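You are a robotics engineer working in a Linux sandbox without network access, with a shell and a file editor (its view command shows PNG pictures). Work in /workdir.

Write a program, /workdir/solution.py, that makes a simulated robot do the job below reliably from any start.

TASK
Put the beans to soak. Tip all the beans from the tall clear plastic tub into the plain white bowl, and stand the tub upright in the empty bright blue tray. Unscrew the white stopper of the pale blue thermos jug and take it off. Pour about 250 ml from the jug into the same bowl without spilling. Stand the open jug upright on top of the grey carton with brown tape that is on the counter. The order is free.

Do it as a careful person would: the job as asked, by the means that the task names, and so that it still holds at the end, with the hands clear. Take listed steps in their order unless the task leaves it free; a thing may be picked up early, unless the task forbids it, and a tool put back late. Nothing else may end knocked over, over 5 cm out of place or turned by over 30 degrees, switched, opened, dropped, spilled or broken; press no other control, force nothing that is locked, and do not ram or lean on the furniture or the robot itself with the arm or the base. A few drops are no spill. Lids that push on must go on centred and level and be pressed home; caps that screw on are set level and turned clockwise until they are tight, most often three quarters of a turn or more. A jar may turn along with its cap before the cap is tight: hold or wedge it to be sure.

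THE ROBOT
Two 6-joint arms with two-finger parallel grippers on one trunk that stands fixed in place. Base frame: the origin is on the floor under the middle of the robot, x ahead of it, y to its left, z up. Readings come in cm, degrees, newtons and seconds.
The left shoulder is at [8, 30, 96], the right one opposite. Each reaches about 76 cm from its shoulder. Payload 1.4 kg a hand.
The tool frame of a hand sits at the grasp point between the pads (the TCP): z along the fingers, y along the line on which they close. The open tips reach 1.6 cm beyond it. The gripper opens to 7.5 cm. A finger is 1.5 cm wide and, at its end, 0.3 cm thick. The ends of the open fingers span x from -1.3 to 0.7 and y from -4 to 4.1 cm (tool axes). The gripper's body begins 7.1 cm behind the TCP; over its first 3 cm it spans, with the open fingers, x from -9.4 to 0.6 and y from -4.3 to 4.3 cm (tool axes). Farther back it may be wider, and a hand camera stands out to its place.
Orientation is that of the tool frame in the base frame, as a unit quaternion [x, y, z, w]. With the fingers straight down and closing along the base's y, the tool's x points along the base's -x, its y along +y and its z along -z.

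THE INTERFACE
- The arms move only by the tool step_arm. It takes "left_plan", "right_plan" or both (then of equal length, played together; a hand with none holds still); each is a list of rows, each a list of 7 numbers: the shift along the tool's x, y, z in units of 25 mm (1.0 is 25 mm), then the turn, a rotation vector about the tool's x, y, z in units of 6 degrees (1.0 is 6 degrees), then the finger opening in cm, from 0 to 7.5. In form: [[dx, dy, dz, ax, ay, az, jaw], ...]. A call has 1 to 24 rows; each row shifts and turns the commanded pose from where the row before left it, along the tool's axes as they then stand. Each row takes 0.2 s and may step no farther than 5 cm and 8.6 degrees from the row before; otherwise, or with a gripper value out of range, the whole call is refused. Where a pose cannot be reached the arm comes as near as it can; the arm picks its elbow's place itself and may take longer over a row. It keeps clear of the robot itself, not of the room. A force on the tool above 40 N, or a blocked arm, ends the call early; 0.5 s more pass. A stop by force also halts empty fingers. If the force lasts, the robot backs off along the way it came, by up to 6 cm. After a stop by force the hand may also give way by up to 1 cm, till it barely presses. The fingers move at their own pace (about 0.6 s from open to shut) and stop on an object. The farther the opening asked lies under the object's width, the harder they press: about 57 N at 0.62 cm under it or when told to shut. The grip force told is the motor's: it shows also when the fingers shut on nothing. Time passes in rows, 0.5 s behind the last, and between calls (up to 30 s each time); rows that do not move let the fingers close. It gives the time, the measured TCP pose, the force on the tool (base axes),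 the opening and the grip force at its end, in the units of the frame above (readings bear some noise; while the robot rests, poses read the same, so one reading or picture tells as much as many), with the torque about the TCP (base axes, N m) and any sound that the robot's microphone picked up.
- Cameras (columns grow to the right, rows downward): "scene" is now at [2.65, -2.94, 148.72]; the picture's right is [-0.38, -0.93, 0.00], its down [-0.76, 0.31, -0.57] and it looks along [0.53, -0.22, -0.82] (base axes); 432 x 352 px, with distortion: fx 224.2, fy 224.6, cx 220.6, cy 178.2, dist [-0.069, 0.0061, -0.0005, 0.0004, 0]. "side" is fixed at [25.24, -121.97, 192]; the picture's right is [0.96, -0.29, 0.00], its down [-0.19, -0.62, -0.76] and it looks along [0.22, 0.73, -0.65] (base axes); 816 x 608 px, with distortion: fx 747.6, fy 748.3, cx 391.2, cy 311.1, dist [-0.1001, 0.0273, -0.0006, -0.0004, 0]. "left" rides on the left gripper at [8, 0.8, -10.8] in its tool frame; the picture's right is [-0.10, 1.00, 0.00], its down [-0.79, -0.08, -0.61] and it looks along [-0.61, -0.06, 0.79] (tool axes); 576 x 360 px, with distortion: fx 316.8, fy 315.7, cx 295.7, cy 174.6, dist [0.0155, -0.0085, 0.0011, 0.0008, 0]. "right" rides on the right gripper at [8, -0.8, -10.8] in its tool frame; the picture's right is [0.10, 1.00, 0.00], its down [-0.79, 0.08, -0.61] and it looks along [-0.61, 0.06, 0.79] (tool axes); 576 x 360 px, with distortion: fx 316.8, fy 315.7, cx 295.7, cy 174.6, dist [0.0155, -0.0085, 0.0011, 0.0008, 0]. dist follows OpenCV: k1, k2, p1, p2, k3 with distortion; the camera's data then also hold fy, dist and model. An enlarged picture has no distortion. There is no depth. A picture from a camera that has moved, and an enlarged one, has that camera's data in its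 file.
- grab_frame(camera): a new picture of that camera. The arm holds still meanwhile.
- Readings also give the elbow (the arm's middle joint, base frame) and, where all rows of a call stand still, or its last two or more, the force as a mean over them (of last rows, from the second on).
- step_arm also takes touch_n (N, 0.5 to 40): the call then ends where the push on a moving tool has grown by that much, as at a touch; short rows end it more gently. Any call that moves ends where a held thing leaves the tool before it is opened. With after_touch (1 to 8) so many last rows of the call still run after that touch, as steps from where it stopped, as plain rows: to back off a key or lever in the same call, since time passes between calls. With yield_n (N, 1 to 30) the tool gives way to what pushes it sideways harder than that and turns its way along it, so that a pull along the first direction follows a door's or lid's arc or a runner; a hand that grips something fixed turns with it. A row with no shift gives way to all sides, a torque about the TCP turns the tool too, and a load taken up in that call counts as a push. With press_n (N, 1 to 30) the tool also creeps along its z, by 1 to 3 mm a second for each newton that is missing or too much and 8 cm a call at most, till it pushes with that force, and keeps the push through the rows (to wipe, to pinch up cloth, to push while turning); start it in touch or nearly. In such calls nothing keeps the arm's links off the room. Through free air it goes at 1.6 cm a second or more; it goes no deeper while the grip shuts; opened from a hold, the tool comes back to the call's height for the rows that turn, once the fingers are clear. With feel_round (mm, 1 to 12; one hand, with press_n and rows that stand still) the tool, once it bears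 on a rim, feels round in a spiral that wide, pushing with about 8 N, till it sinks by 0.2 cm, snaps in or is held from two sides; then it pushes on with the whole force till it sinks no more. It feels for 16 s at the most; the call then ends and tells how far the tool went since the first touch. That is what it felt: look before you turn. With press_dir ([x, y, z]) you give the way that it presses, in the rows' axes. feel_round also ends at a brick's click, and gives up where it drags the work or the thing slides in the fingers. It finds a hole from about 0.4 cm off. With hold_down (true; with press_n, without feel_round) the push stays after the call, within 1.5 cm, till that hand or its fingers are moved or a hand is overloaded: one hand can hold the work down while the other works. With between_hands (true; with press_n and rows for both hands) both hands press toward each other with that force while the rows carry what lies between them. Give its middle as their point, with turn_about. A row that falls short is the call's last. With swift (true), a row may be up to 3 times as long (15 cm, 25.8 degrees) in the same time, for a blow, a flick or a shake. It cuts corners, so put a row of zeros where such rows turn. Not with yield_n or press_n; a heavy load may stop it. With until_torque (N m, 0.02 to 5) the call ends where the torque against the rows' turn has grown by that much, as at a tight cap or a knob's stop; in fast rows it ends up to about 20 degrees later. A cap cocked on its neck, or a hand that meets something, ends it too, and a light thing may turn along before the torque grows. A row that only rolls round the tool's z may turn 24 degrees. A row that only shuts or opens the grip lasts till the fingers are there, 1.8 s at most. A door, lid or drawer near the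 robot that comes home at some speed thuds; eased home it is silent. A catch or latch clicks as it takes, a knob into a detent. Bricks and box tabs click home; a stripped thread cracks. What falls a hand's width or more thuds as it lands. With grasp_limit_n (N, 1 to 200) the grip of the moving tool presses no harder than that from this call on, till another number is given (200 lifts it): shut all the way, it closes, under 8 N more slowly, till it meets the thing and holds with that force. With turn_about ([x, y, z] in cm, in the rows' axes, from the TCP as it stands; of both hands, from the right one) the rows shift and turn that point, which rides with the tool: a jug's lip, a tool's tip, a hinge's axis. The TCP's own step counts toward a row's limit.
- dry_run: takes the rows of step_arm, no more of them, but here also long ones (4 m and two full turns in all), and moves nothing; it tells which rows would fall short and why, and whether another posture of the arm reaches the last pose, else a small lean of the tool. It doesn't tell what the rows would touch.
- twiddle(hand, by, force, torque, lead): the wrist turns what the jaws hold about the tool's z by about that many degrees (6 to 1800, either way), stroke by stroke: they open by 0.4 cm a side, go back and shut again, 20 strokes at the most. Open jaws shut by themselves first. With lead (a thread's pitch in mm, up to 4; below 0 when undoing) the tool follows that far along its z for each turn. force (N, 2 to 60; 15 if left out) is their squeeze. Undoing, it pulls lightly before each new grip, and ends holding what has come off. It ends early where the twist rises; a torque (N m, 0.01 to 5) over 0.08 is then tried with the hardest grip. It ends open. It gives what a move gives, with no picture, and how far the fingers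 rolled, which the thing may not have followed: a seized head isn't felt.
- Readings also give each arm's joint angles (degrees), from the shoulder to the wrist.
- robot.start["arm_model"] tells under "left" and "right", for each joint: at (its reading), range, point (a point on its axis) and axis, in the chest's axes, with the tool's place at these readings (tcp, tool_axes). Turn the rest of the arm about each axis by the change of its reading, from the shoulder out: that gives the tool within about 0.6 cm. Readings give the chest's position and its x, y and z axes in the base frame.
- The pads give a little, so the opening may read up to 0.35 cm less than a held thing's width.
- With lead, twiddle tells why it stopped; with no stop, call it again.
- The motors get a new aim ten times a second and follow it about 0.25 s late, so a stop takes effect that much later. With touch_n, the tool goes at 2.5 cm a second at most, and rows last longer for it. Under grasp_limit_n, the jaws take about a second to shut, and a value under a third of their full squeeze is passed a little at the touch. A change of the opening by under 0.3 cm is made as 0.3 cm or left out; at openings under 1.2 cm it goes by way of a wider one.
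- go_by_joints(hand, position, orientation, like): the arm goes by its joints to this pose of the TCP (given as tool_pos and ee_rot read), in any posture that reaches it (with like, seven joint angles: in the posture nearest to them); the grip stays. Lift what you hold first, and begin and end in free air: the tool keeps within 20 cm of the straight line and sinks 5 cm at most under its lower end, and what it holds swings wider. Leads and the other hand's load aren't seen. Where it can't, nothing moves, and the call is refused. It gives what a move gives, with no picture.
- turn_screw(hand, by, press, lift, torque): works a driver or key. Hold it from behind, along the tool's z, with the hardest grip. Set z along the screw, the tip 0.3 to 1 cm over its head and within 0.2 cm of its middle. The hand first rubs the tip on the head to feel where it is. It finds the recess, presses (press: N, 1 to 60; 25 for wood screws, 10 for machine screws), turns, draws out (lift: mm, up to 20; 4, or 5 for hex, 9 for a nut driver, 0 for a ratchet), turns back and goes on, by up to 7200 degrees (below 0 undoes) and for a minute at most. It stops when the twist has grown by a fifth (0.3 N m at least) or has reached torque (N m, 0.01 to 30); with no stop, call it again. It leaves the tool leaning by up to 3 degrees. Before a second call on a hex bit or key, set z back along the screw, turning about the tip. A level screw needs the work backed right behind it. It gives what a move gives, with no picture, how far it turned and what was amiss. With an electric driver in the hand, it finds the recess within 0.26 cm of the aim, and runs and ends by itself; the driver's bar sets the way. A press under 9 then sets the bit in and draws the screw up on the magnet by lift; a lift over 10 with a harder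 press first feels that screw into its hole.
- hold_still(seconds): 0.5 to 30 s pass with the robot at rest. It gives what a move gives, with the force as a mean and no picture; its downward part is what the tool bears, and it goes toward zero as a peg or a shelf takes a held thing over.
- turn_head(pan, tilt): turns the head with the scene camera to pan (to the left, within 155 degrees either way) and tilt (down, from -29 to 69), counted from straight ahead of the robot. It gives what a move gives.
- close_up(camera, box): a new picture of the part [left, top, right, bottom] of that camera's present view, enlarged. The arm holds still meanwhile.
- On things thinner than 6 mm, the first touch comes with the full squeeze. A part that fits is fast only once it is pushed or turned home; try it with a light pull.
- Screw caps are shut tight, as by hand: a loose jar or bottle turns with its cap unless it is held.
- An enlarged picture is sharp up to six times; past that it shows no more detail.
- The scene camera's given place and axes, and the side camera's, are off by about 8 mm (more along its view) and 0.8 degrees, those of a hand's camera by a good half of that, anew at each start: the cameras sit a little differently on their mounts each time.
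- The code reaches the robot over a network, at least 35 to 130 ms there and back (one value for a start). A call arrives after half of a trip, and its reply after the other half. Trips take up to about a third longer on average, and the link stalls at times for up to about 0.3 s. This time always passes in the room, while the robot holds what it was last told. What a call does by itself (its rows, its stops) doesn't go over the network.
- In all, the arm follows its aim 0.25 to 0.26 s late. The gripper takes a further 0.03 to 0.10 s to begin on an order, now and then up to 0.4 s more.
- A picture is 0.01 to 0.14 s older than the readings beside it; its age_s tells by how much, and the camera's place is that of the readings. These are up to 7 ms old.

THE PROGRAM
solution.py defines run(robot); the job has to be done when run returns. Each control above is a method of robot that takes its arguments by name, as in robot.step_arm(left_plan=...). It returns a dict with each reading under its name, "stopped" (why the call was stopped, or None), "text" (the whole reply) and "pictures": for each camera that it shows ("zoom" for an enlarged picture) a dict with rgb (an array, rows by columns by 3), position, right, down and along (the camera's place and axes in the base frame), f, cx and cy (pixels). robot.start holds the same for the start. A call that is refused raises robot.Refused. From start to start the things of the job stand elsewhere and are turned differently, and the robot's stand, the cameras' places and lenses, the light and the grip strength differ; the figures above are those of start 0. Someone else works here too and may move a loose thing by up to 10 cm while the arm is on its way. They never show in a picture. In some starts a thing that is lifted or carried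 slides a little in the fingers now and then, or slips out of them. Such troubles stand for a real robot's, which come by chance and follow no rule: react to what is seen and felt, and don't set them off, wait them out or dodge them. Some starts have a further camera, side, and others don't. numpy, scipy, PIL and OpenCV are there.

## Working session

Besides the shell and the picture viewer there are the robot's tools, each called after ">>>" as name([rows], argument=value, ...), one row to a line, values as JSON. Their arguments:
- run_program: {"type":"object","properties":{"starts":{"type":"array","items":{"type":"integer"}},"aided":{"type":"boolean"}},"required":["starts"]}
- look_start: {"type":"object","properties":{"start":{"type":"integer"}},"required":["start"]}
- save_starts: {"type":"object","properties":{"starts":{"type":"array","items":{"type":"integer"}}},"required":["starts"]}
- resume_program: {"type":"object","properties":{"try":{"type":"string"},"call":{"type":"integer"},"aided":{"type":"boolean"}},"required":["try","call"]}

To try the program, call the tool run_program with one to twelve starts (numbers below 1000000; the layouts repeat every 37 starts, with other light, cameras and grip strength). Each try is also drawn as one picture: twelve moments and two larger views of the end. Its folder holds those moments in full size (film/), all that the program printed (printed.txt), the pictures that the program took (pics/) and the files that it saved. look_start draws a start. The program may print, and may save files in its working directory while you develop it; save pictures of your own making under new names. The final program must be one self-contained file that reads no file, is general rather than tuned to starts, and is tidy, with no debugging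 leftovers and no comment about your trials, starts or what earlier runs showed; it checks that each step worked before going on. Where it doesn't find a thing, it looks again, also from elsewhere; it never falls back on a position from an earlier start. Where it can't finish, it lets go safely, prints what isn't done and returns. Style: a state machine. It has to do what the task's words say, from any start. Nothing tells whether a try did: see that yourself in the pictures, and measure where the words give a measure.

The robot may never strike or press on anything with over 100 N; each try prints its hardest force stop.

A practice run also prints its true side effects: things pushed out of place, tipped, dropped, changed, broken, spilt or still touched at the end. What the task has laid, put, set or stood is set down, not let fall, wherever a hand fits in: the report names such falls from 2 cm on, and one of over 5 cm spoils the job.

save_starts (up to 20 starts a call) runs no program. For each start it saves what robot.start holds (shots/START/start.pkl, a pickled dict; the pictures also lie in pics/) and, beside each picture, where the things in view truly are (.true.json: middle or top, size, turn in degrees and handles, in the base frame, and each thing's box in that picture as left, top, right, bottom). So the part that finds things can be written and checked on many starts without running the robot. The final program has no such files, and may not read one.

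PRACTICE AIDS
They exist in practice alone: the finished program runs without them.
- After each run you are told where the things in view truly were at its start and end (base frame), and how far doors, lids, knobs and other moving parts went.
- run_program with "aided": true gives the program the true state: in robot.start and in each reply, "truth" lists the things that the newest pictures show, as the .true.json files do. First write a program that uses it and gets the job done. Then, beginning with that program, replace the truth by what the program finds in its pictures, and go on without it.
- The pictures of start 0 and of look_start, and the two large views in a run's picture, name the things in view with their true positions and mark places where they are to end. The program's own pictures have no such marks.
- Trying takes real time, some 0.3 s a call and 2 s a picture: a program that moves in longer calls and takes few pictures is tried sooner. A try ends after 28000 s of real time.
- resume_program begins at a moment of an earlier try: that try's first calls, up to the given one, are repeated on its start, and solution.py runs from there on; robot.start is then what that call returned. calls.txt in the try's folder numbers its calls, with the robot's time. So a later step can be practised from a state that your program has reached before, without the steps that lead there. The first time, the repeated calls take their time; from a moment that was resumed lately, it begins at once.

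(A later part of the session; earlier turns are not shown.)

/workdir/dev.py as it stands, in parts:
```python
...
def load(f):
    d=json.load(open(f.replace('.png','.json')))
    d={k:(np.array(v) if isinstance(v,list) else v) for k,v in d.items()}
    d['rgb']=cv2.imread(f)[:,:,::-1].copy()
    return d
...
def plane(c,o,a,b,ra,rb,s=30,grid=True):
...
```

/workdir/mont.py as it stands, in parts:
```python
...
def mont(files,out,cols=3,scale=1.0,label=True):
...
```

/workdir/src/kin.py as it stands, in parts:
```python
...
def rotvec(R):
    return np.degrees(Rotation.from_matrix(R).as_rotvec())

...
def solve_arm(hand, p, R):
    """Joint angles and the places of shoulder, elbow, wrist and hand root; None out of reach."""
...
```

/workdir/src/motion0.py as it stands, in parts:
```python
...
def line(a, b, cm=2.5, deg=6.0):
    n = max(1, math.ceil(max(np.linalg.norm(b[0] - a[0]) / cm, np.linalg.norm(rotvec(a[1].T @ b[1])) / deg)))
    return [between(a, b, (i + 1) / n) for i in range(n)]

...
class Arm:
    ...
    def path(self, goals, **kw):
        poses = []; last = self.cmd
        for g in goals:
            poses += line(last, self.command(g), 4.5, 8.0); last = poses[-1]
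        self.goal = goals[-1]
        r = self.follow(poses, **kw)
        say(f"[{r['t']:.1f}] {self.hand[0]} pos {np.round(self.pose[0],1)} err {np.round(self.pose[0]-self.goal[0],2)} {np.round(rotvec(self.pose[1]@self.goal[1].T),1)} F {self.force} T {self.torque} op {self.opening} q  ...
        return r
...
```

```bash
cd /workdir; cat e4.py; cat e6.py; cat dev.py; cat summ.py; cat mont.py; python summ.py | head -60
```

```text
def tj(robot,tag,names=('thermos jug',)):
    r=robot.grab_frame(camera='side'); T=truth(r)
    for n in names: say('  ',tag,{k:v for k,v in T.get(n,{}).items() if k not in ('name','size','handles')})
    return T
def run(robot):
    L,R=Arm(robot,'left'),Arm(robot,'right')
    T=truth(robot.start); side=robot.start['pictures']['side']; sc=robot.start['pictures']['scene']
    c=np.array(T['thermos stopper']['centre']); c[2]=85; hy=T['thermos jug']['yaw']
    bowl=np.array(T['noodle bowl']['centre']); bowl[2]=85
    L.go(L.goal[0]+UP*12); R.go(R.goal[0]+UP*12)
    Rg=aim(hy-90,10); bar=c+heading(hy)*11.65+UP*11.5
    g=bar+Rg[:,2]*1.5
    L.go([36,22,108],aim(0,20),jaw=4.5)
    L.go(g-heading(hy-90)*6+UP*5,Rg)
    L.go(g-heading(hy-90)*6,Rg)
    L.go(g,cm=1); L.fix(1)
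    L.fingers(0,5)
    for i in range(3):
        L.cmd_goal=None
        L.follow([(L.cmd[0]+(L.pose[0]-L.cmd[0])*.8, L.pose[1])]*2); L.log('relax')
    T=tj(robot,'gripped',['thermos jug','thermos stopper'])
    k=np.array(T['thermos stopper']['centre']); k[2]=111.3
    def kp(yaw,back=0,up=0):
        Rk=aim(yaw,15); return (k+Rk[:,2]*(0.3-back)+UP*up,Rk)
    R.go([32,-40,115],aim(0,30))
    R.go(*kp(12,7,1)); R.go(*kp(12),cm=1); R.fix(1)
    for s in range(7):
        R.fingers(3,1)
        R.path([kp(y,0,.1*s) for y in np.arange(19,97,7)])
        if s==6: break
        R.fingers(5.5,1)
        R.path([kp(y,0,.1*s+.1) for y in np.arange(89,11,-7)])
    R.go(*kp(96,0,4),cm=1); robot.grab_frame(camera='right')
    tj(robot,'off',['thermos jug','thermos stopper'])
    R.go(*kp(60,0,7))
    R.go([38,-25,118],aim(20,15))
    zoom_on(robot,'scene',sc,k,8)
    zoom_on(robot,'side',side,R.pose[0],8)
    R.go([32,-44,118],aim(-30,30))
    R.go([33,-44,97],aim(-30,30))
    tj(robot,'near',['thermos stopper'])
    R.go([25,-60,118],aim(-40,30))
    # lift the jug
    T=tj(robot,'before',['thermos jug'])
    jc=np.array(T['thermos jug']['centre']); hy=T['thermos jug']['yaw']; c=jc-heading(hy)*3; c[2]=85
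    J=(c,turn(UP,hy+180)); G=mul(inv(J),L.pose); L.goal=L.pose
    say('G',G)
    com=mul(inv(G),(np.array([-.3,0,7.]),np.eye(3)))[0]
    L.trim=np.zeros(6)
    for f in (3,6,9,11):
        L.load=(f,com); L.path([L.goal]*2)
    L.go(L.goal[0]+UP*6,cm=1); tj(robot,'lift'); L.fix(2); tj(robot,'lift')
    def lip(theta,yaw,xy,z):
        Rj=turn(UP,yaw)@turn([0,1,0],theta)
        return mul((np.array([xy[0],xy[1],z])-Rj@[4,0,24.2],Rj),G)
    yaw=-105; xy=bowl-heading(yaw)*3
    L.go(*lip(0,yaw,bowl-heading(yaw)*16,116),cm=1.5,deg=4); L.fix(1); tj(robot,'over')
    def look(th):
        r=zoom_on(robot,'scene',sc,bowl+UP*8,14); say('  theta',th,{k:v for k,v in truth(r).get('thermos jug',{}).items() if k not in ('name','size')}); robot.grab_frame(camera='left')
    prev=0
    for th in [30,50,60,66,70,73,76,79,82,85,88]:
        L.path([lip(t,yaw,bowl-heading(yaw)*np.interp(t,[0,50],[16,3]),np.interp(t,[0,30,50,70,90],[116,113,107,102,99.5])) for t in np.linspace(prev,th,2+int((th-prev)/3))[1:]])
        if th<70: L.fix(1,.7)
        prev=th; look(th)
    L.path([lip(t,yaw,bowl-heading(yaw)*np.interp(t,[0,50],[16,3]),np.interp(t,[0,30,50,70,90],[116,113,107,102,99.5])) for t in np.arange(prev,-1,-4)])
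    look(0); zoom_on(robot,'side',side,bowl+UP*5,11)
def run(robot):
    L=Arm(robot,'left') if 'left_tool_pos' in robot.start else None
    if L is None:
        robot.start.update(robot.hold_still(seconds=.5)); L=Arm(robot,'left')
    L.cmd=(np.array([45.47829044,10.53428558,112.85477537]),np.array([[0.14793959,-0.26422296,0.9530478],[-0.36927638,0.87919914,0.30107115],[-0.91746871,-0.39647838,0.03249706]]))
    L.load=(11,np.array([2.90679128,-11.00603291,0.91304835])); L.trim=np.array([-0.2,-1.3,-0.7,-3.6,0.8,0.8]); L.jaw=0
    G=(np.array([-10.92950985,1.38049754,10.94]),np.array([[-0.11138426,-0.98322409,0.14444351],[-0.16757445,0.16184922,0.97248323],[-0.97954701,0.08411428,-0.18279069]]))
    bowl=np.array([48.4,-33.1,85]); yaw=-105
    def lip(theta,yaw,xy,z):
        Rj=turn(UP,yaw)@turn([0,1,0],theta)
        return mul((np.array([xy[0],xy[1],z])-Rj@[4,0,24.2],Rj),G)
    def lag(): say('    lag',round(np.linalg.norm(L.cmd[0]-L.pose[0]),1),round(np.linalg.norm(rotvec(L.cmd[1]@L.pose[1].T)),1))
    path=line(L.pose,lip(0,yaw,bowl-heading(yaw)*16,116),1.5,4)
    for i in range(0,len(path),2):
        r=L.path(path[i:i+2]); lag()
        if r['stopped']: return
    sc=robot.grab_frame(camera='scene')['pictures']['scene']
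    def look(th):
        r=zoom_on(robot,'scene',sc,bowl+UP*8,14); say('  theta',th,{k:v for k,v in truth(r).get('thermos jug',{}).items() if k not in ('name','size')})
    look(0)
    P=lambda t: lip(t,yaw,bowl-heading(yaw)*np.interp(t,[0,50],[16,4]),np.interp(t,[0,30,50,70,90],[116,113,107,102,99.5]))
    for t in range(6,61,6):
        r=L.path([P(t-3),P(t)]); lag()
        if r['stopped']: return
        if t%18==0: L.fix(1,.7); look(t)
    for t in range(62,85,2):
        r=L.path([P(t)]); lag()
        if r['stopped']: return
        look(t)
import sys,json,cv2,numpy as np,glob,pickle
sys.path.insert(0,'/workdir/src')
from kin import *
def load(f):
    d=json.load(open(f.replace('.png','.json')))
    d={k:(np.array(v) if isinstance(v,list) else v) for k,v in d.items()}
    d['rgb']=cv2.imread(f)[:,:,::-1].copy()
    return d
def proj(c,P):
    d=np.asarray(P,float)-c['position']
    z=d@c['along']; x=d@c['right']/z; y=d@c['down']/z
    if 'dist' in c:
        k1,k2,p1,p2,k3=c['dist']; r2=x*x+y*y; k=1+k1*r2+k2*r2*r2+k3*r2**3
        x,y=x*k+2*p1*x*y+p2*(r2+2*x*x),y*k+p1*(r2+2*y*y)+2*p2*x*y
    return np.stack([c['cx']+c['f']*x,c['cy']+c.get('fy',c['f'])*y],-1)
def plane(c,o,a,b,ra,rb,s=30,grid=True):
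    A,B=np.meshgrid(np.arange(ra[0],ra[1],1/s),np.arange(rb[1],rb[0],-1/s))
    uv=proj(c,np.asarray(o,float)+A[...,None]*a+B[...,None]*b).astype(np.float32)
    im=cv2.remap(c['rgb'][:,:,::-1],uv[...,0],uv[...,1],cv2.INTER_CUBIC).copy()
    if grid:
        g=im.copy()
        for x in range(int(ra[0]),int(ra[1])+1):
            cv2.line(g,(int((x-ra[0])*s),0),(int((x-ra[0])*s),im.shape[0]),(0,255,0) if x%5==0 else (0,120,0),1)
            if x%2==0: cv2.putText(im,str(x),(int((x-ra[0])*s),12),0,.4,(0,255,255),1); cv2.putText(g,str(x),(int((x-ra[0])*s),12),0,.4,(0,255,255),1)
        for y in range(int(rb[0]),int(rb[1])+1):
            cv2.line(g,(0,int((rb[1]-y)*s)),(im.shape[1],int((rb[1]-y)*s)),(0,255,0) if y%5==0 else (0,120,0),1)
            if y%2==0: cv2.putText(im,str(y),(0,int((rb[1]-y)*s)),0,.4,(0,255,255),1); cv2.putText(g,str(y),(0,int((rb[1]-y)*s)),0,.4,(0,255,255),1)
        im=cv2.addWeighted(im,.6,g,.4,0)
    return im
def facing(c,o):
    d=np.asarray(o,float)-c['position']; return heading(bearing(d)-90)
from mont import mont
import pickle,json,glob,os
import numpy as np
for i in range(40):
    s=pickle.load(open(f'shots/{i}/start.pkl','rb'))
    T={}
    for f in glob.glob(f'shots/{i}/pics/*.true.json'):
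        for t in json.load(open(f))['things']: T[t['name']]=t
    def g(n):
        t=T.get(n)
        if not t: return '---'
        c=t.get('centre',t.get('top'))
        return f"{c[0]:.0f},{c[1]:.0f},{c[2]:.1f} y{t.get('yaw',0):.0f} s{t['size']}"
    print(i,list(s['pictures']),'L',s['left_tool_pos'],'R',s['right_tool_pos'],s['chest position'],s['head pan, tilt'])
    print('   tub',g('bean tub'),'| bowl',g('noodle bowl'),'| tray',g('blue tray'))
    print('   jug',g('thermos jug'),'| stop',g('thermos stopper'),'| carton',g('spare straw carton'), [k for k in T if k not in('bean tub','noodle bowl','blue tray','thermos jug','thermos stopper','spare straw carton') and 'drawer' not in k])
import sys,cv2,numpy as np
def mont(files,out,cols=3,scale=1.0,label=True):
    ims=[]
    for f in files:
        im=cv2.imread(f) if isinstance(f,str) else f
        if scale!=1: im=cv2.resize(im,None,fx=scale,fy=scale,interpolation=cv2.INTER_CUBIC if scale>1 else cv2.INTER_AREA)
        if label and isinstance(f,str): cv2.putText(im,f[-28:],(3,12),0,0.4,(0,255,255),1)
        ims.append(im)
    h=max(i.shape[0] for i in ims); w=max(i.shape[1] for i in ims)
    rows=(len(ims)+cols-1)//cols
    M=np.zeros((rows*h,cols*w,3),np.uint8)
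    for k,i in enumerate(ims): M[k//cols*h:k//cols*h+i.shape[0],k%cols*w:k%cols*w+i.shape[1]]=i
    cv2.imwrite(out,M)
if __name__=='__main__':
    mont(sys.argv[4:],sys.argv[1],int(sys.argv[2]),float(sys.argv[3]))
0 ['scene', 'right', 'left', 'side'] L [39.54, 30.37, 88.86] R [24.32, -60.34, 88.63] [0.0, -0.03, 96.01] [-22.0, 54.9]
   tub 39,-58,90.5 y23 s[7.6, 7.4, 11.0] | bowl 48,-33,89.2 y-16 s[19.0, 18.7, 8.5] | tray 87,-24,85.3 y86 s[17.9, 25.0]
   jug 45,3,97.1 y108 s[19.0, 13.0, 24.2] | stop 46,0,109.3 y108 s[4.9, 4.9, 4.6] | carton 67,8,89.5 y-101 s[26.0, 16.0, 9.0] ['sponge', 'kettle switch']
1 ['scene', 'right', 'left', 'side'] L [39.77, 29.93, 88.55] R [27.39, -58.09, 88.68] [-0.0, -0.01, 95.99] [-3.3, 52.7]
   tub 51,-48,90.5 y-157 s[7.6, 7.4, 11.0] | bowl 50,-25,89.2 y-78 s[19.0, 18.7, 8.5] | tray 88,-25,85.3 y-83 s[17.9, 25.0]
   jug 43,8,97.1 y52 s[19.0, 13.0, 24.2] | stop 42,6,109.3 y52 s[4.9, 4.9, 4.6] | carton 74,9,89.5 y-97 s[26.0, 16.0, 9.0] ['sponge', 'kettle switch', 'large preserved egg', 'small preserved egg', 'kettle', 'kettle base']
2 ['scene', 'right', 'left', 'side'] L [30.6, 29.98, 103.3] R [23.72, -46.31, 103.48] [-0.01, -0.02, 96.0] [-22.6, 47.3]
   tub 38,-46,90.5 y23 s[7.6, 7.4, 11.0] | bowl 42,-28,89.2 y-86 s[19.0, 18.7, 8.5] | tray 81,-26,85.3 y-91 s[17.9, 25.0]
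   jug 46,3,97.1 y20 s[19.0, 13.0, 24.2] | stop 43,2,109.3 y20 s[4.9, 4.9, 4.6] | carton 73,14,89.5 y91 s[26.0, 16.0, 9.0] ['sponge', 'kettle switch']
3 ['scene', 'right', 'left', 'side'] L [30.57, 29.74, 103.29] R [21.49, -51.96, 103.28] [-0.0, -0.01, 95.99] [-9.1, 52.4]
   tub 44,-59,90.5 y7 s[7.6, 7.4, 11.0] | bowl 45,-26,89.2 y-67 s[19.0, 18.7, 8.5] | tray 86,-21,85.3 y-94 s[17.9, 25.0]
   jug 39,4,97.1 y-70 s[19.0, 13.0, 24.2] | stop 38,7,109.3 y-70 s[4.9, 4.9, 4.6] | carton 70,21,89.5 y117 s[26.0, 16.0, 9.0] ['kettle switch']
4 ['scene', 'right', 'left', 'side'] L [39.7, 30.18, 88.44] R [23.87, -49.75, 98.4] [-0.01, -0.01, 96.0] [-8.4, 46.7]
   tub 35,-48,90.5 y-16 s[7.6, 7.4, 11.0] | bowl 45,-18,89.2 y-118 s[19.0, 18.7, 8.5] | tray 79,-19,85.3 y0 s[17.9, 25.0]
   jug 42,16,97.1 y53 s[19.0, 13.0, 24.2] | stop 40,13,109.3 y53 s[4.9, 4.9, 4.6] | carton 72,13,89.5 y110 s[26.0, 16.0, 9.0] ['kettle switch', 'sponge']
5 ['scene', 'right', 'left', 'side'] L [30.68, 30.13, 88.58] R [25.84, -47.97, 98.57] [0.01, 0.01, 95.99] [-7.7, 48.4]
   tub 38,-44,90.5 y175 s[7.6, 7.4, 11.0] | bowl 50,-13,89.2 y-80 s[19.0, 18.7, 8.5] | tray 79,-19,85.3 y0 s[17.9, 25.0]
   jug 45,19,97.1 y104 s[19.0, 13.0, 24.2] | stop 46,16,109.3 y104 s[4.9, 4.9, 4.6] | carton 68,24,89.5 y-96 s[26.0, 16.0, 9.0] ['kettle switch']
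6 ['scene', 'right', 'left', 'side'] L [37.72, 40.84, 88.64] R [30.67, -30.23, 88.47] [-0.01, -0.01, 96.0] [3.2, 45.5]
   tub 52,-32,90.5 y113 s[7.6, 7.4, 11.0] | bowl 41,-11,89.2 y161 s[19.0, 18.7, 8.5] | tray 79,-9,85.3 y0 s[17.9, 25.0]
   jug 48,25,97.1 y179 s[19.0, 13.0, 24.2] | stop 51,25,109.3 y179 s[4.9, 4.9, 4.6] | carton 82,18,89.5 y-178 s[26.0, 16.0, 9.0] ['kettle switch', 'sponge', 'kettle', 'kettle base']
7 ['scene', 'right', 'left', 'side'] L [39.85, 30.0, 88.58] R [28.98, -56.93, 88.66] [-0.0, -0.02, 96.01] [-13.9, 50.5]
   tub 44,-53,90.5 y-109 s[7.6, 7.4, 11.0] | bowl 50,-20,89.2 y57 s[19.0, 18.7, 8.5] | tray 87,-15,85.3 y80 s[17.9, 25.0]
   jug 37,10,97.1 y169 s[19.0, 13.0, 24.2] | stop 40,10,109.3 y169 s[4.9, 4.9, 4.6] | carton 80,12,89.5 y-2 s[26.0, 16.0, 9.0] ['kettle switch', 'sponge', 'kettle', 'kettle base']
8 ['scene', 'right', 'left', 'side'] L [30.6, 29.98, 103.34] R [16.11, -54.71, 103.37] [-0.01, -0.01, 96.02] [-35.2, 52.5]
   tub 42,-70,90.5 y145 s[7.6, 7.4, 11.0] | bowl 46,-31,89.2 y86 s[19.0, 18.7, 8.5] | tray 79,-39,85.3 y0 s[17.9, 25.0]
   jug 40,-9,97.1 y-33 s[19.0, 13.0, 24.2] | stop 38,-7,109.3 y-33 s[4.9, 4.9, 4.6] | carton 77,-12,89.5 y-8 s[26.0, 16.0, 9.0] ['large preserved egg', 'sponge', 'small preserved egg']
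9 ['scene', 'right', 'left', 'side'] L [37.95, 40.91, 88.55] R [32.31, -54.02, 88.58] [-0.01, -0.0, 96.0] [1.3, 47.3]
   tub 51,-39,90.5 y153 s[7.6, 7.4, 11.0] | bowl 50,-14,89.2 y46 s[19.0, 18.7, 8.5] | tray 82,-13,85.3 y94 s[17.9, 25.0]
   jug 41,16,97.1 y-51 s[19.0, 13.0, 24.2] | stop 39,18,109.3 y-51 s[4.9, 4.9, 4.6] | carton 70,17,89.5 y-71 s[26.0, 16.0, 9.0] ['kettle switch', 'sponge', 'kettle', 'kettle base', 'large preserved egg', 'small preserved egg', 'kettle lid']
10 ['scene', 'right', 'left', 'side'] L [49.75, 30.1, 88.62] R [32.11, -54.58, 89.12] [0.01, -0.01, 96.01] [3.4, 50.5]
   tub 48,-41,90.5 y-109 s[7.6, 7.4, 11.0] | bowl 46,-13,89.2 y-170 s[19.0, 18.7, 8.5] | tray 79,-19,85.3 y0 s[17.9, 25.0]
   jug 35,20,97.1 y119 s[19.0, 13.0, 24.2] | stop 37,18,109.3 y119 s[4.9, 4.9, 4.6] | carton 73,14,89.5 y-177 s[26.0, 16.0, 9.0] ['kettle switch', 'sponge', 'kettle', 'kettle base', 'kettle lid']
11 ['scene', 'right', 'left', 'side'] L [39.67, 29.93, 88.49] R [33.1, -53.57, 88.98] [0.01, -0.01, 95.99] [-2.1, 54.9]
   tub 42,-42,90.5 y-65 s[7.6, 7.4, 11.0] | bowl 54,-13,89.2 y-9 s[19.0, 18.7, 8.5] | tray 79,-9,85.3 y0 s[17.9, 25.0]
   jug 48,20,97.1 y70 s[19.0, 13.0, 24.2] | stop 47,17,109.3 y70 s[4.9, 4.9, 4.6] | carton 69,24,89.5 y-84 s[26.0, 16.0, 9.0] ['kettle switch', 'kettle', 'kettle base']
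12 ['scene', 'right', 'left', 'side'] L [30.59, 29.99, 103.28] R [23.67, -46.31, 103.48] [0.0, -0.02, 95.99] [-9.1, 53.4]
   tub 38,-45,90.5 y10 s[7.6, 7.4, 11.0] | bowl 40,-26,89.2 y79 s[19.0, 18.7, 8.5] | tray 77,-29,85.3 y-177 s[17.9, 25.0]
   jug 47,-3,97.1 y-55 s[19.0, 13.0, 24.2] | stop 46,-0,109.3 y-55 s[4.9, 4.9, 4.6] | carton 72,6,89.5 y-70 s[26.0, 16.0, 9.0] ['sponge', 'kettle switch']
13 ['scene', 'right', 'left', 'side'] L [39.8, 30.06, 88.61] R [27.39, -58.65, 89.14] [0.01, -0.0, 96.02] [-21.6, 45.4]
   tub 32,-45,90.5 y123 s[7.6, 7.4, 11.0] | bowl 50,-24,89.2 y-147 s[19.0, 18.7, 8.5] | tray 79,-29,85.3 y0 s[17.9, 25.0]
   jug 54,6,97.1 y139 s[19.0, 13.0, 24.2] | stop 56,4,109.3 y139 s[4.9, 4.9, 4.6] | carton 76,6,89.5 y91 s[26.0, 16.0, 9.0] ['sponge', 'kettle switch', 'kettle']
14 ['scene', 'right', 'left', 'side'] L [30.65, 29.8, 88.44] R [49.81, -29.96, 87.85] [-0.02, 0.02, 96.0] [-1.1, 44.6]
   tub 37,-29,90.5 y117 s[7.6, 7.4, 11.0] | bowl 43,-8,89.2 y-153 s[19.0, 18.7, 8.5] | tray 79,-8,88.7 y-171 s[24.3, 31.4, 7.5]
   jug 44,18,97.1 y-135 s[19.0, 13.0, 24.2] | stop 46,20,109.3 y-135 s[4.9, 4.9, 4.6] | carton 71,38,89.5 y57 s[26.0, 16.0, 9.0] ['kettle switch', 'kettle base', 'kettle', 'kettle lid']
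15 ['scene', 'right', 'left', 'side'] L [37.81, 40.74, 88.51] R [34.37, -51.7, 88.53] [-0.01, 0.0, 96.0] [-0.4, 46.3]
   tub 52,-36,90.5 y71 s[7.6, 7.4, 11.0] | bowl 48,-8,89.2 y-55 s[19.0, 18.7, 8.5] | tray 81,-8,85.3 y-91 s[17.9, 25.0]
   jug 45,19,97.1 y-69 s[19.0, 13.0, 24.2] | stop 44,22,109.3 y-69 s[4.9, 4.9, 4.6] | carton 69,24,89.5 y-79 s[26.0, 16.0, 9.0] ['kettle switch', 'kettle', 'sponge', 'kettle base', 'kettle lid']
16 ['scene', 'right', 'left', 'side'] L [30.33, 30.23, 88.88] R [37.96, -40.83, 88.58] [-0.01, 0.0, 95.98] [-10.3, 50.5]
   tub 33,-37,90.5 y61 s[7.6, 7.4, 11.0] | bowl 45,-15,89.2 y-67 s[19.0, 18.7, 8.5] | tray 84,-5,85.3 y93 s[17.9, 25.0]
   jug 52,18,97.1 y5 s[19.0, 13.0, 24.2] | stop 49,17,109.3 y5 s[4.9, 4.9, 4.6] | carton 81,22,89.5 y-4 s[26.0, 16.0, 9.0] ['kettle switch', 'kettle', 'kettle base', 'kettle lid']
17 ['scene', 'right', 'left', 'side'] L [39.72, 30.24, 88.41] R [29.44, -56.58, 88.79] [-0.01, 0.0, 95.99] [-10.7, 45.9]
   tub 45,-44,90.5 y33 s[7.6, 7.4, 11.0] | bowl 51,-24,89.2 y90 s[19.0, 18.7, 8.5] | tray 79,-17,85.3 y95 s[17.9, 25.0]
   jug 53,9,97.1 y-91 s[19.0, 13.0, 24.2] | stop 53,12,109.3 y-91 s[4.9, 4.9, 4.6] | carton 79,11,89.5 y-172 s[26.0, 16.0, 9.0] ['kettle switch', 'sponge', 'kettle', 'kettle base']
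18 ['scene', 'right', 'left', 'side'] L [39.76, 30.08, 88.48] R [49.73, -30.06, 87.72] [0.01, 0.0, 96.01] [3.8, 55.4]
   tub 41,-25,90.5 y134 s[7.6, 7.4, 11.0] | bowl 42,-8,89.2 y174 s[19.0, 18.7, 8.5] | tray 81,-8,88.7 y177 s[24.3, 31.4, 7.5]
   jug 36,14,97.1 y179 s[19.0, 13.0, 24.2] | stop 39,14,109.3 y179 s[4.9, 4.9, 4.6] | carton 67,28,89.5 y-135 s[26.0, 16.0, 9.0] ['kettle switch', 'kettle base', 'kettle', 'kettle lid', 'kettle base cord']
19 ['scene', 'right', 'left', 'side'] L [49.77, 30.29, 88.66] R [32.99, -53.34, 88.56] [-0.01, -0.01, 95.99] [2.4, 42.2]
   tub 52,-38,90.5 y35 s[7.6, 7.4, 11.0] | bowl 54,-11,89.2 y5 s[19.0, 18.7, 8.5] | tray 86,-15,85.3 y-85 s[17.9, 25.0]
   jug 42,20,97.1 y124 s[19.0, 13.0, 24.2] | stop 44,17,109.3 y124 s[4.9, 4.9, 4.6] | carton 72,21,89.5 y80 s[26.0, 16.0, 9.0] ['kettle switch', 'sponge', 'kettle', 'kettle base', 'kettle lid']
```

View /workdir/start0/pics/000_side.png

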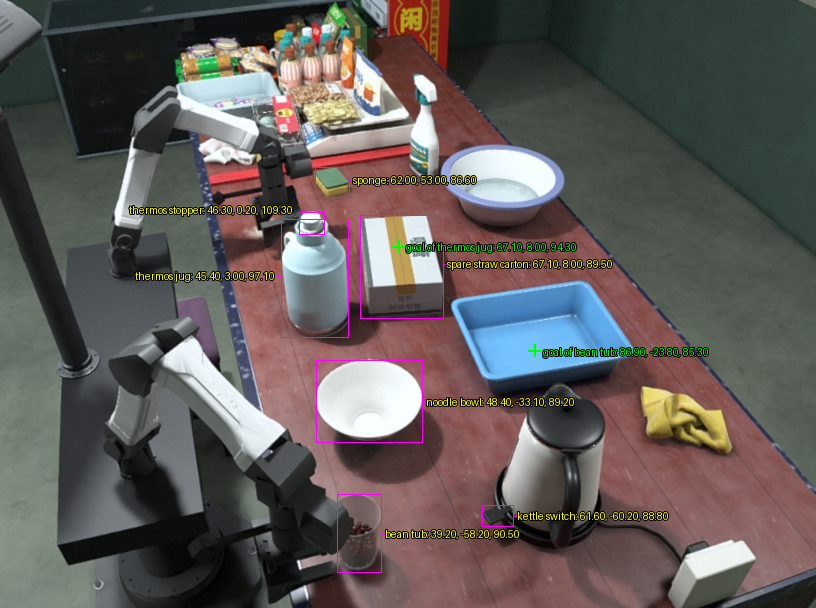

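View /workdir/start0/pics/000_scene.png

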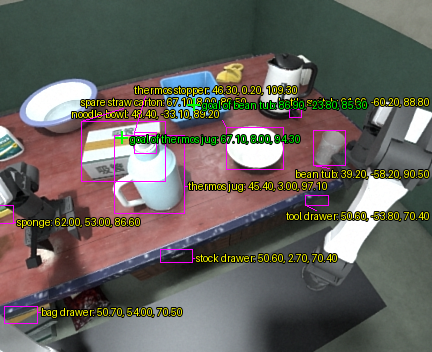

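```bash
cd /workdir; cat > layouts.py <<'E'
import pickle,json,glob,numpy as np
def lay(i):
    s=pickle.load(open(f'/workdir/shots/{i}/start.pkl','rb')); T={}
    for f in glob.glob(f'/workdir/shots/{i}/pics/*.true.json'):
        for t in json.load(open(f))['things']: T[t['name']]=t
    return s,T
if __name__=='__main__':
  for i in range(37):
    s,T=lay(i); c=lambda n:T[n].get('centre',T[n].get('top'))
    f=lambda n:'%3.0f,%3.0f'%tuple(c(n)[:2])
    print(i,'tub',f('bean tub'),'bowl',f('noodle bowl'),'jug',f('thermos stopper'),'h%4.0f'%T['thermos jug']['yaw'],'tray',f('blue tray'),'%.0f'%T['blue tray']['yaw'],'cart',f('spare straw carton'),'%.0f'%T['spare straw carton']['yaw'])
E
python layouts.py; ls runs; tail -40 runs/*/log.txt | tail -5; ls runs/009* runs/010* | head -30
```

```text
0 tub  39,-58 bowl  48,-33 jug  46,  0 h 108 tray  87,-24 86 cart  67,  8 -101
1 tub  51,-48 bowl  50,-25 jug  42,  6 h  52 tray  88,-25 -83 cart  74,  9 -97
2 tub  38,-46 bowl  42,-28 jug  43,  2 h  20 tray  81,-26 -91 cart  73, 14 91
3 tub  44,-59 bowl  45,-26 jug  38,  7 h -70 tray  86,-21 -94 cart  70, 21 117
4 tub  35,-48 bowl  45,-18 jug  40, 13 h  53 tray  79,-19 0 cart  72, 13 110
5 tub  38,-44 bowl  50,-13 jug  46, 16 h 104 tray  79,-19 0 cart  68, 24 -96
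6 tub  52,-32 bowl  41,-11 jug  51, 25 h 179 tray  79, -9 0 cart  82, 18 -178
7 tub  44,-53 bowl  50,-20 jug  40, 10 h 169 tray  87,-15 80 cart  80, 12 -2
8 tub  42,-70 bowl  46,-31 jug  38, -7 h -33 tray  79,-39 0 cart  77,-12 -8
9 tub  51,-39 bowl  50,-14 jug  39, 18 h -51 tray  82,-13 94 cart  70, 17 -71
10 tub  48,-41 bowl  46,-13 jug  37, 18 h 119 tray  79,-19 0 cart  73, 14 -177
11 tub  42,-42 bowl  54,-13 jug  47, 17 h  70 tray  79, -9 0 cart  69, 24 -84
12 tub  38,-45 bowl  40,-26 jug  46, -0 h -55 tray  77,-29 -177 cart  72,  6 -70
13 tub  32,-45 bowl  50,-24 jug  56,  4 h 139 tray  79,-29 0 cart  76,  6 91
14 tub  37,-29 bowl  43, -8 jug  46, 20 h-135 tray  79, -8 -171 cart  71, 38 57
15 tub  52,-36 bowl  48, -8 jug  44, 22 h -69 tray  81, -8 -91 cart  69, 24 -79
16 tub  33,-37 bowl  45,-15 jug  49, 17 h   5 tray  84, -5 93 cart  81, 22 -4
17 tub  45,-44 bowl  51,-24 jug  53, 12 h -91 tray  79,-17 95 cart  79, 11 -172
18 tub  41,-25 bowl  42, -8 jug  39, 14 h 179 tray  81, -8 177 cart  67, 28 -135
19 tub  52,-38 bowl  54,-11 jug  44, 17 h 124 tray  86,-15 -85 cart  72, 21 80
20 tub  42,-17 bowl  46,  2 jug  35, 26 h   2 tray  79,  5 -7 cart  74, 32 176
21 tub  49,-14 bowl  50, 12 jug  44, 51 h -65 tray  84, 18 -174 cart  70, 54 105
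22 tub  42,-45 bowl  41,-20 jug  46, 14 h 138 tray  80,-14 -84 cart  68, 20 -79
23 tub  35,-20 bowl  53,-15 jug  43, 28 h 153 tray  79, -7 -170 cart  71, 28 -81
24 tub  52,-30 bowl  46, -0 jug  45, 30 h -57 tray  77, -1 -94 cart  76, 31 -5
25 tub  40,-51 bowl  52,-17 jug  53, 12 h-100 tray  79,-19 0 cart  73, 22 -84
26 tub  50,-28 bowl  48, -4 jug  54, 20 h 144 tray  84, -6 -97 cart  75, 25 -85
27 tub  46,-48 bowl  41,-23 jug  49, 24 h -78 tray  79,-19 0 cart  75, 10 17
28 tub  47,-35 bowl  41, -4 jug  45, 25 h 108 tray  79, -9 0 cart  75, 19 167
29 tub  39,-42 bowl  46,-14 jug  40, 20 h  30 tray  80,-11 -81 cart  79, 13 1
30 tub  55,-38 bowl  46,-15 jug  50, 10 h-100 tray  80,-12 -17 cart  71, 24 -71
31 tub  40,-44 bowl  48,-11 jug  42, 20 h 126 tray  80,-13 171 cart  79, 31 -81
003_start0
004_start0
005_start0
006_start0
007_start1
007_start4
007_start5
007_start6
007_start7
007_start9
008_start0
009_start0
010_start0
runs/009_start0:
calls.txt
film
film.png
log.txt
printed.txt
rec.pkl
solution.py

runs/010_start0:
calls.txt
film
film.png
log.txt
pics
printed.txt
rec.pkl
solution.pyTraceback (most recent call last):
  File "/workdir/layouts.py", line 11, in <module>
    print(i,'tub',f('bean tub'),'bowl',f('noodle bowl'),'jug',f('thermos stopper'),'h%4.0f'%T['thermos jug']['yaw'],'tray',f('blue tray'),'%.0f'%T['blue tray']['yaw'],'cart',f('spare straw carton'),'%.0f'%T['spare straw carton']['yaw'])
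                                                              ~^^^^^^^^^^^^^^^^^^^
  File "/workdir/layouts.py", line 10, in <lambda>
    f=lambda n:'%3.0f,%3.0f'%tuple(c(n)[:2])
                                   ~^^^
  File "/workdir/layouts.py", line 9, in <lambda>
    s,T=lay(i); c=lambda n:T[n].get('centre',T[n].get('top'))
                           ~^^^
KeyError: 'thermos stopper'
tail: option used in invalid context -- 4
```

```bash
cd /workdir; cat > t2.py <<'E'
import pickle,sys
sys.path.insert(0,'src')
from kin import *
for run in ['008_start0','009_start0','010_start0']:
    R=pickle.load(open(f'runs/{run}/rec.pkl','rb')); print(run); t0=0
    for e in R:
        r=e['r']; h=e['hand']; p=np.array(r[h+'_tool_pos']); M=Rotation.from_quat(r[h+'_ee_rot']).as_matrix()
        lag=np.linalg.norm(e['cmd'][0]-p); dt=r['t']-t0; t0=r['t']
        if lag>9 or r['stopped']:
            s=solve_arm(h,*e['cmd']); q=np.delete(r[h+'_joint angles'],2)
            print('%.1f'%dt,'lag %.1f'%lag,'rot %.0f'%np.linalg.norm(rotvec(e['cmd'][1]@M.T)),'dq',np.round(s[0]-q,1) if s else None,'qc',np.round(s[0]) if s else None,'F',r[h+'_wrist_force'],r['stopped'] or '')
E
python t2.py; cat e7.py
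```

```text
008_start0
1.8 lag 10.3 rot 29 dq [ -0.2  -4.6  -4.4 -14.7   2.    5.4] qc [ 45.  -2. 122. -29. 151.  19.] F [0.9, 0.5, -15.0] 
1.1 lag 11.0 rot 31 dq [ -0.3  -5.1  -4.3 -16.1   2.3   5.9] qc [ 45.  -3. 122. -31. 152.  19.] F [-0.1, 0.7, -15.3] 
1.0 lag 11.2 rot 32 dq [ -0.3  -5.3  -4.4 -16.    2.2   6.6] qc [ 45.  -3. 122. -33. 152.  20.] F [0.5, 0.6, -14.0] 
4.1 lag 21.5 rot 41 dq [ -0.3  -4.9  -7.  -26.1  -1.6   9.8] qc [ 36.  24.  86. -37. 103.   4.] F [-4.1, 1.0, -4.8] stopped in row 14 (left hand): the arm was blocked; the commanded pose is now the measured one
2.7 lag 19.8 rot 35 dq [  0.8  -4.3  -8.9 -18.4   1.   10. ] qc [ 36.  25.  84. -46. 101.   7.] F [-0.8, -1.9, -11.4] stopped in row 8 (left hand): the arm was blocked; the commanded pose is now the measured one
4.2 lag 12.8 rot 24 dq [  1.5   6.4 -19.8  -7.9  -0.4   4.8] qc [ 44.  30.  60. -22. 116. -22.] F [1.3, -2.0, -7.4] stopped in row 15 (left hand): the arm was blocked; the commanded pose is now the measured one
2.0 lag 12.1 rot 25 dq [  0.3  -1.6  -6.5 -14.   -0.4   4.9] qc [ 45.  38.  51. -10. 116. -23.] F [2.3, -2.6, -9.3] stopped in row 4 (left hand): the arm was blocked; the commanded pose is now the measured one
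3.2 lag 11.5 rot 21 dq [  0.1  -0.5 -11.9  -7.6  -0.3   2.3] qc [ 52.  51.  29.   3. 128. -42.] F [1.7, -3.8, -9.8] stopped in row 9 (left hand): the arm was blocked; the commanded pose is now the measured one
1.9 lag 13.9 rot 23 dq [ -0.4   0.9 -17.6  -5.8   0.6   0.7] qc [ 52.  49.  32.   5. 128. -43.] F [1.0, -2.9, -9.5] stopped in row 4 (left hand): the arm was blocked; the commanded pose is now the measured one
2.7 lag 10.3 rot 18 dq [  0.5   6.9 -24.8   0.   -0.8   0.1] qc [ 53.  54.  22.  11. 132. -54.] F [0.7, -1.3, -10.6] stopped in row 7 (left hand): the arm was blocked; the commanded pose is now the measured one
2.0 lag 12.0 rot 19 dq [  0.1   5.2 -25.    0.1   0.7  -1.3] qc [ 53.  59.  14.  16. 131. -54.] F [1.9, -3.3, -9.5] stopped in row 4 (left hand): the arm was blocked; the commanded pose is now the measured one
009_start0
107.5 lag 10.8 rot 30 dq [ -0.6  -3.6  -3.9 -17.1   1.    6.1] qc [ 44.   0. 119. -37. 145.  15.] F [-8.0, 6.5, -13.7] 
1.1 lag 12.2 rot 31 dq [ -0.8  -3.6  -4.6 -17.8   0.1   6.4] qc [ 43.   4. 115. -40. 138.  12.] F [-6.2, 5.0, -12.3] 
1.5 lag 17.8 rot 44 dq [ -0.6  -4.2  -6.7 -26.5   0.    9. ] qc [ 41.   7. 111. -41. 131.  10.] F [-1.8, 1.3, -4.1] stopped in row 2 (left hand): the arm was blocked; the commanded pose is now the measured one
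010_start0
0.8 lag 9.5 rot 16 dq [ 0.   5.8  2.2  7.6  0.2 -0.3] qc [-7. 42. 96. 15. 89. -1.] F [-6.0, -1.4, 14.3] 
0.8 lag 10.2 rot 17 dq [ 0.   6.1  2.8  7.6  0.2 -0.3] qc [-7. 42. 97. 16. 89. -1.] F [-4.8, -1.1, 16.0] 
0.8 lag 10.9 rot 18 dq [ 0.1  6.5  3.1  8.2  0.3 -0.3] qc [-7. 42. 97. 16. 89. -1.] F [-7.1, -1.7, 18.4] 
0.9 lag 11.6 rot 19 dq [-0.1  6.8  3.5  8.7  0.2 -0.3] qc [-7. 43. 97. 17. 89. -1.] F [-4.9, -1.0, 18.9] 
1.0 lag 12.2 rot 20 dq [-0.1  7.2  3.5  9.4  0.2 -0.3] qc [-7. 43. 97. 18. 89. -1.] F [-5.1, -0.2, 20.0] 
0.8 lag 12.9 rot 21 dq [ 0.   7.5  3.9  9.9  0.3 -0.3] qc [-7. 44. 98. 18. 89. -1.] F [-5.8, -0.4, 21.6] 
0.8 lag 13.5 rot 23 dq [ 0.   7.9  4.  10.6  0.3 -0.3] qc [-7. 44. 98. 19. 89. -1.] F [-7.2, -1.3, 22.6] 
0.8 lag 14.0 rot 24 dq [ 0.1  8.1  4.2 11.4  0.4 -0.3] qc [-7. 44. 98. 20. 89. -1.] F [-7.4, -1.0, 22.8] 
1.4 lag 15.9 rot 27 dq [-0.1  8.9  4.6 13.7  0.4 -0.2] qc [-7. 45. 98. 20. 89. -1.] F [-1.2, 0.5, 0.9] stopped in row 1 (left hand): the arm was blocked (hand on something outside); the commanded pose is now the measured one
0.8 lag 9.1 rot 17 dq [-0.2  5.1  1.9 10.4  0.2 -0.6] qc [ -9.  17. 141. -12.  87.  -2.] F [-9.3, -2.0, 18.9] 
0.9 lag 9.7 rot 18 dq [-0.1  5.4  2.1 11.   0.4 -0.6] qc [ -9.  17. 141. -11.  87.  -2.] F [-8.5, -2.4, 17.9] 
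0.8 lag 10.2 rot 19 dq [-0.   5.4  2.6 11.3  0.6 -0.6] qc [ -9.  17. 141. -10.  87.  -2.] F [-8.8, -1.6, 18.1] 
0.8 lag 10.8 rot 20 dq [-0.   5.5  2.8 12.1  0.7 -0.6] qc [ -9.  18. 141. -10.  87.  -2.] F [-7.9, -1.4, 20.1] 
0.8 lag 11.4 rot 22 dq [ 0.1  5.7  3.  13.1  0.9 -0.5] qc [ -9.  18. 142.  -9.  87.  -2.] F [-8.5, -2.3, 20.1] 
0.8 lag 12.1 rot 23 dq [ 0.1  6.   3.  14.1  0.9 -0.5] qc [ -9.  18. 142.  -8.  87.  -2.] F [-5.4, -2.1, 22.0] 
0.9 lag 12.8 rot 24 dq [ 0.1  6.3  3.3 14.9  0.9 -0.5] qc [ -9.  19. 142.  -7.  87.  -2.] F [-7.1, -2.2, 22.4] 
0.8 lag 13.4 rot 26 dq [ 0.2  6.6  3.6 15.6  1.3 -0.6] qc [ -9.  19. 142.  -6.  87.  -2.] F [-9.7, -1.9, 23.5] 
0.8 lag 13.9 rot 27 dq [-0.   6.9  3.6 16.4  1.2 -0.6] qc [ -9.  19. 143.  -6.  87.  -2.] F [-6.5, -1.2, 24.0] 
0.8 lag 14.7 rot 28 dq [ 0.2  7.1  4.1 16.9  1.5 -0.4] qc [ -9.  19. 143.  -5.  87.  -2.] F [-9.9, -2.1, 25.5] 
0.8 lag 15.1 rot 29 dq [ 0.2  7.4  4.1 17.8  1.5 -0.5] qc [ -9.  20. 143.  -4.  87.  -2.] F [-7.8, -2.7, 26.3] 
1.3 lag 17.8 rot 35 dq [ 0.1  8.4  4.4 22.2  1.6 -0.2] qc [ -9.  20. 143.  -3.  87.  -2.] F [-1.8, -1.2, 1.2] stopped in row 1 (left hand): the arm was blocked (hand on something outside); the commanded pose is now the measured one
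2.1 lag 2.3 rot 3 dq [ 0.3  0.9 -2.7 -1.2  0.9  0.1] qc [ -9.  12. 137. -23.  87.  -2.] F [-0.7, 1.6, 2.2] stopped in row 8 (left hand): the force on the tool passed its limit at 44 N (the readings are from after the stop); the commanded pose is now the measured one
def run(robot):
    L=Arm(robot,'left')
    def lag(): say('    lag',round(np.linalg.norm(L.cmd[0]-L.pose[0]),1),round(np.linalg.norm(rotvec(L.cmd[1]@L.pose[1].T)),1),np.round(solve_arm('left',*L.cmd)[0]-np.delete(L.q,2),1))
    for p,R in (([60,36,86.8],aim(5,45)),([48,36,86.8],aim(5,35))):
        L.load=(0,np.zeros(3)); L.joints(np.array(p)+UP*8,R); L.goal=L.cmd
        L.go(p,R,jaw=0)
        def cmd(f):
            L.load=(-f,np.zeros(3)); return L.command((np.array(p)-UP*.5,R))
        for f in range(4,36,1):
            if np.linalg.norm(cmd(f)[0]-p)<9.5: continue
            r=L.follow(line(L.cmd,cmd(f),4,7)); L.log(f'f {f}'); lag()
            if r['stopped']: break
        L.by([0,0,5])
        L.load=(0,np.zeros(3)); L.joints(np.array(p)+UP*5,R); L.goal=L.cmd; L.go(p,R)
        a=L.cmd; b=cmd(f+4)
        r=L.follow(line(a,b,4,7)+[b]*10+line(b,a,4,7)); L.log('down-hold-up'); say(len(line(a,b,4,7)),np.linalg.norm(a[0]-b[0]))
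        L.by([0,0,5])
```

```bash
cd /workdir; cat > t3.py <<'E'
from dev import *
c=load('shots/0/pics/000_side.png') if glob.glob('shots/0/pics/000_side.png') else None
print(glob.glob('shots/0/pics/*'))
s=load('shots/0/pics/000_scene.png')
ims=[]
for z in (85,89):
  for cam in (c,s):
    ims.append(plane(cam,[0,0,z],np.array([0,-1.,0]),np.array([1.,0,0]),(-50,60),(-15,35),s=6,grid=False))
    im=ims[-1]
    for x in range(-10,35,10): cv2.line(im,(0,int((35-x)*6)),(20,int((35-x)*6)),(0,255,255)); cv2.putText(im,str(x),(22,int((35-x)*6)),0,.4,(0,255,255))
    for y in range(-40,60,10): cv2.putText(im,str(-y),(int((y+50)*6),12),0,.4,(0,255,255))
mont(ims,'pics/m.png',2)
E
python t3.py
```

```text
['shots/0/pics/000_scene.png', 'shots/0/pics/000_left.json', 'shots/0/pics/000_left.png', 'shots/0/pics/000_side.true.json', 'shots/0/pics/000_scene.json', 'shots/0/pics/000_scene.true.json', 'shots/0/pics/000_right.true.json', 'shots/0/pics/000_right.png', 'shots/0/pics/000_left.true.json', 'shots/0/pics/000_side.json', 'shots/0/pics/000_right.json', 'shots/0/pics/000_side.png']
```

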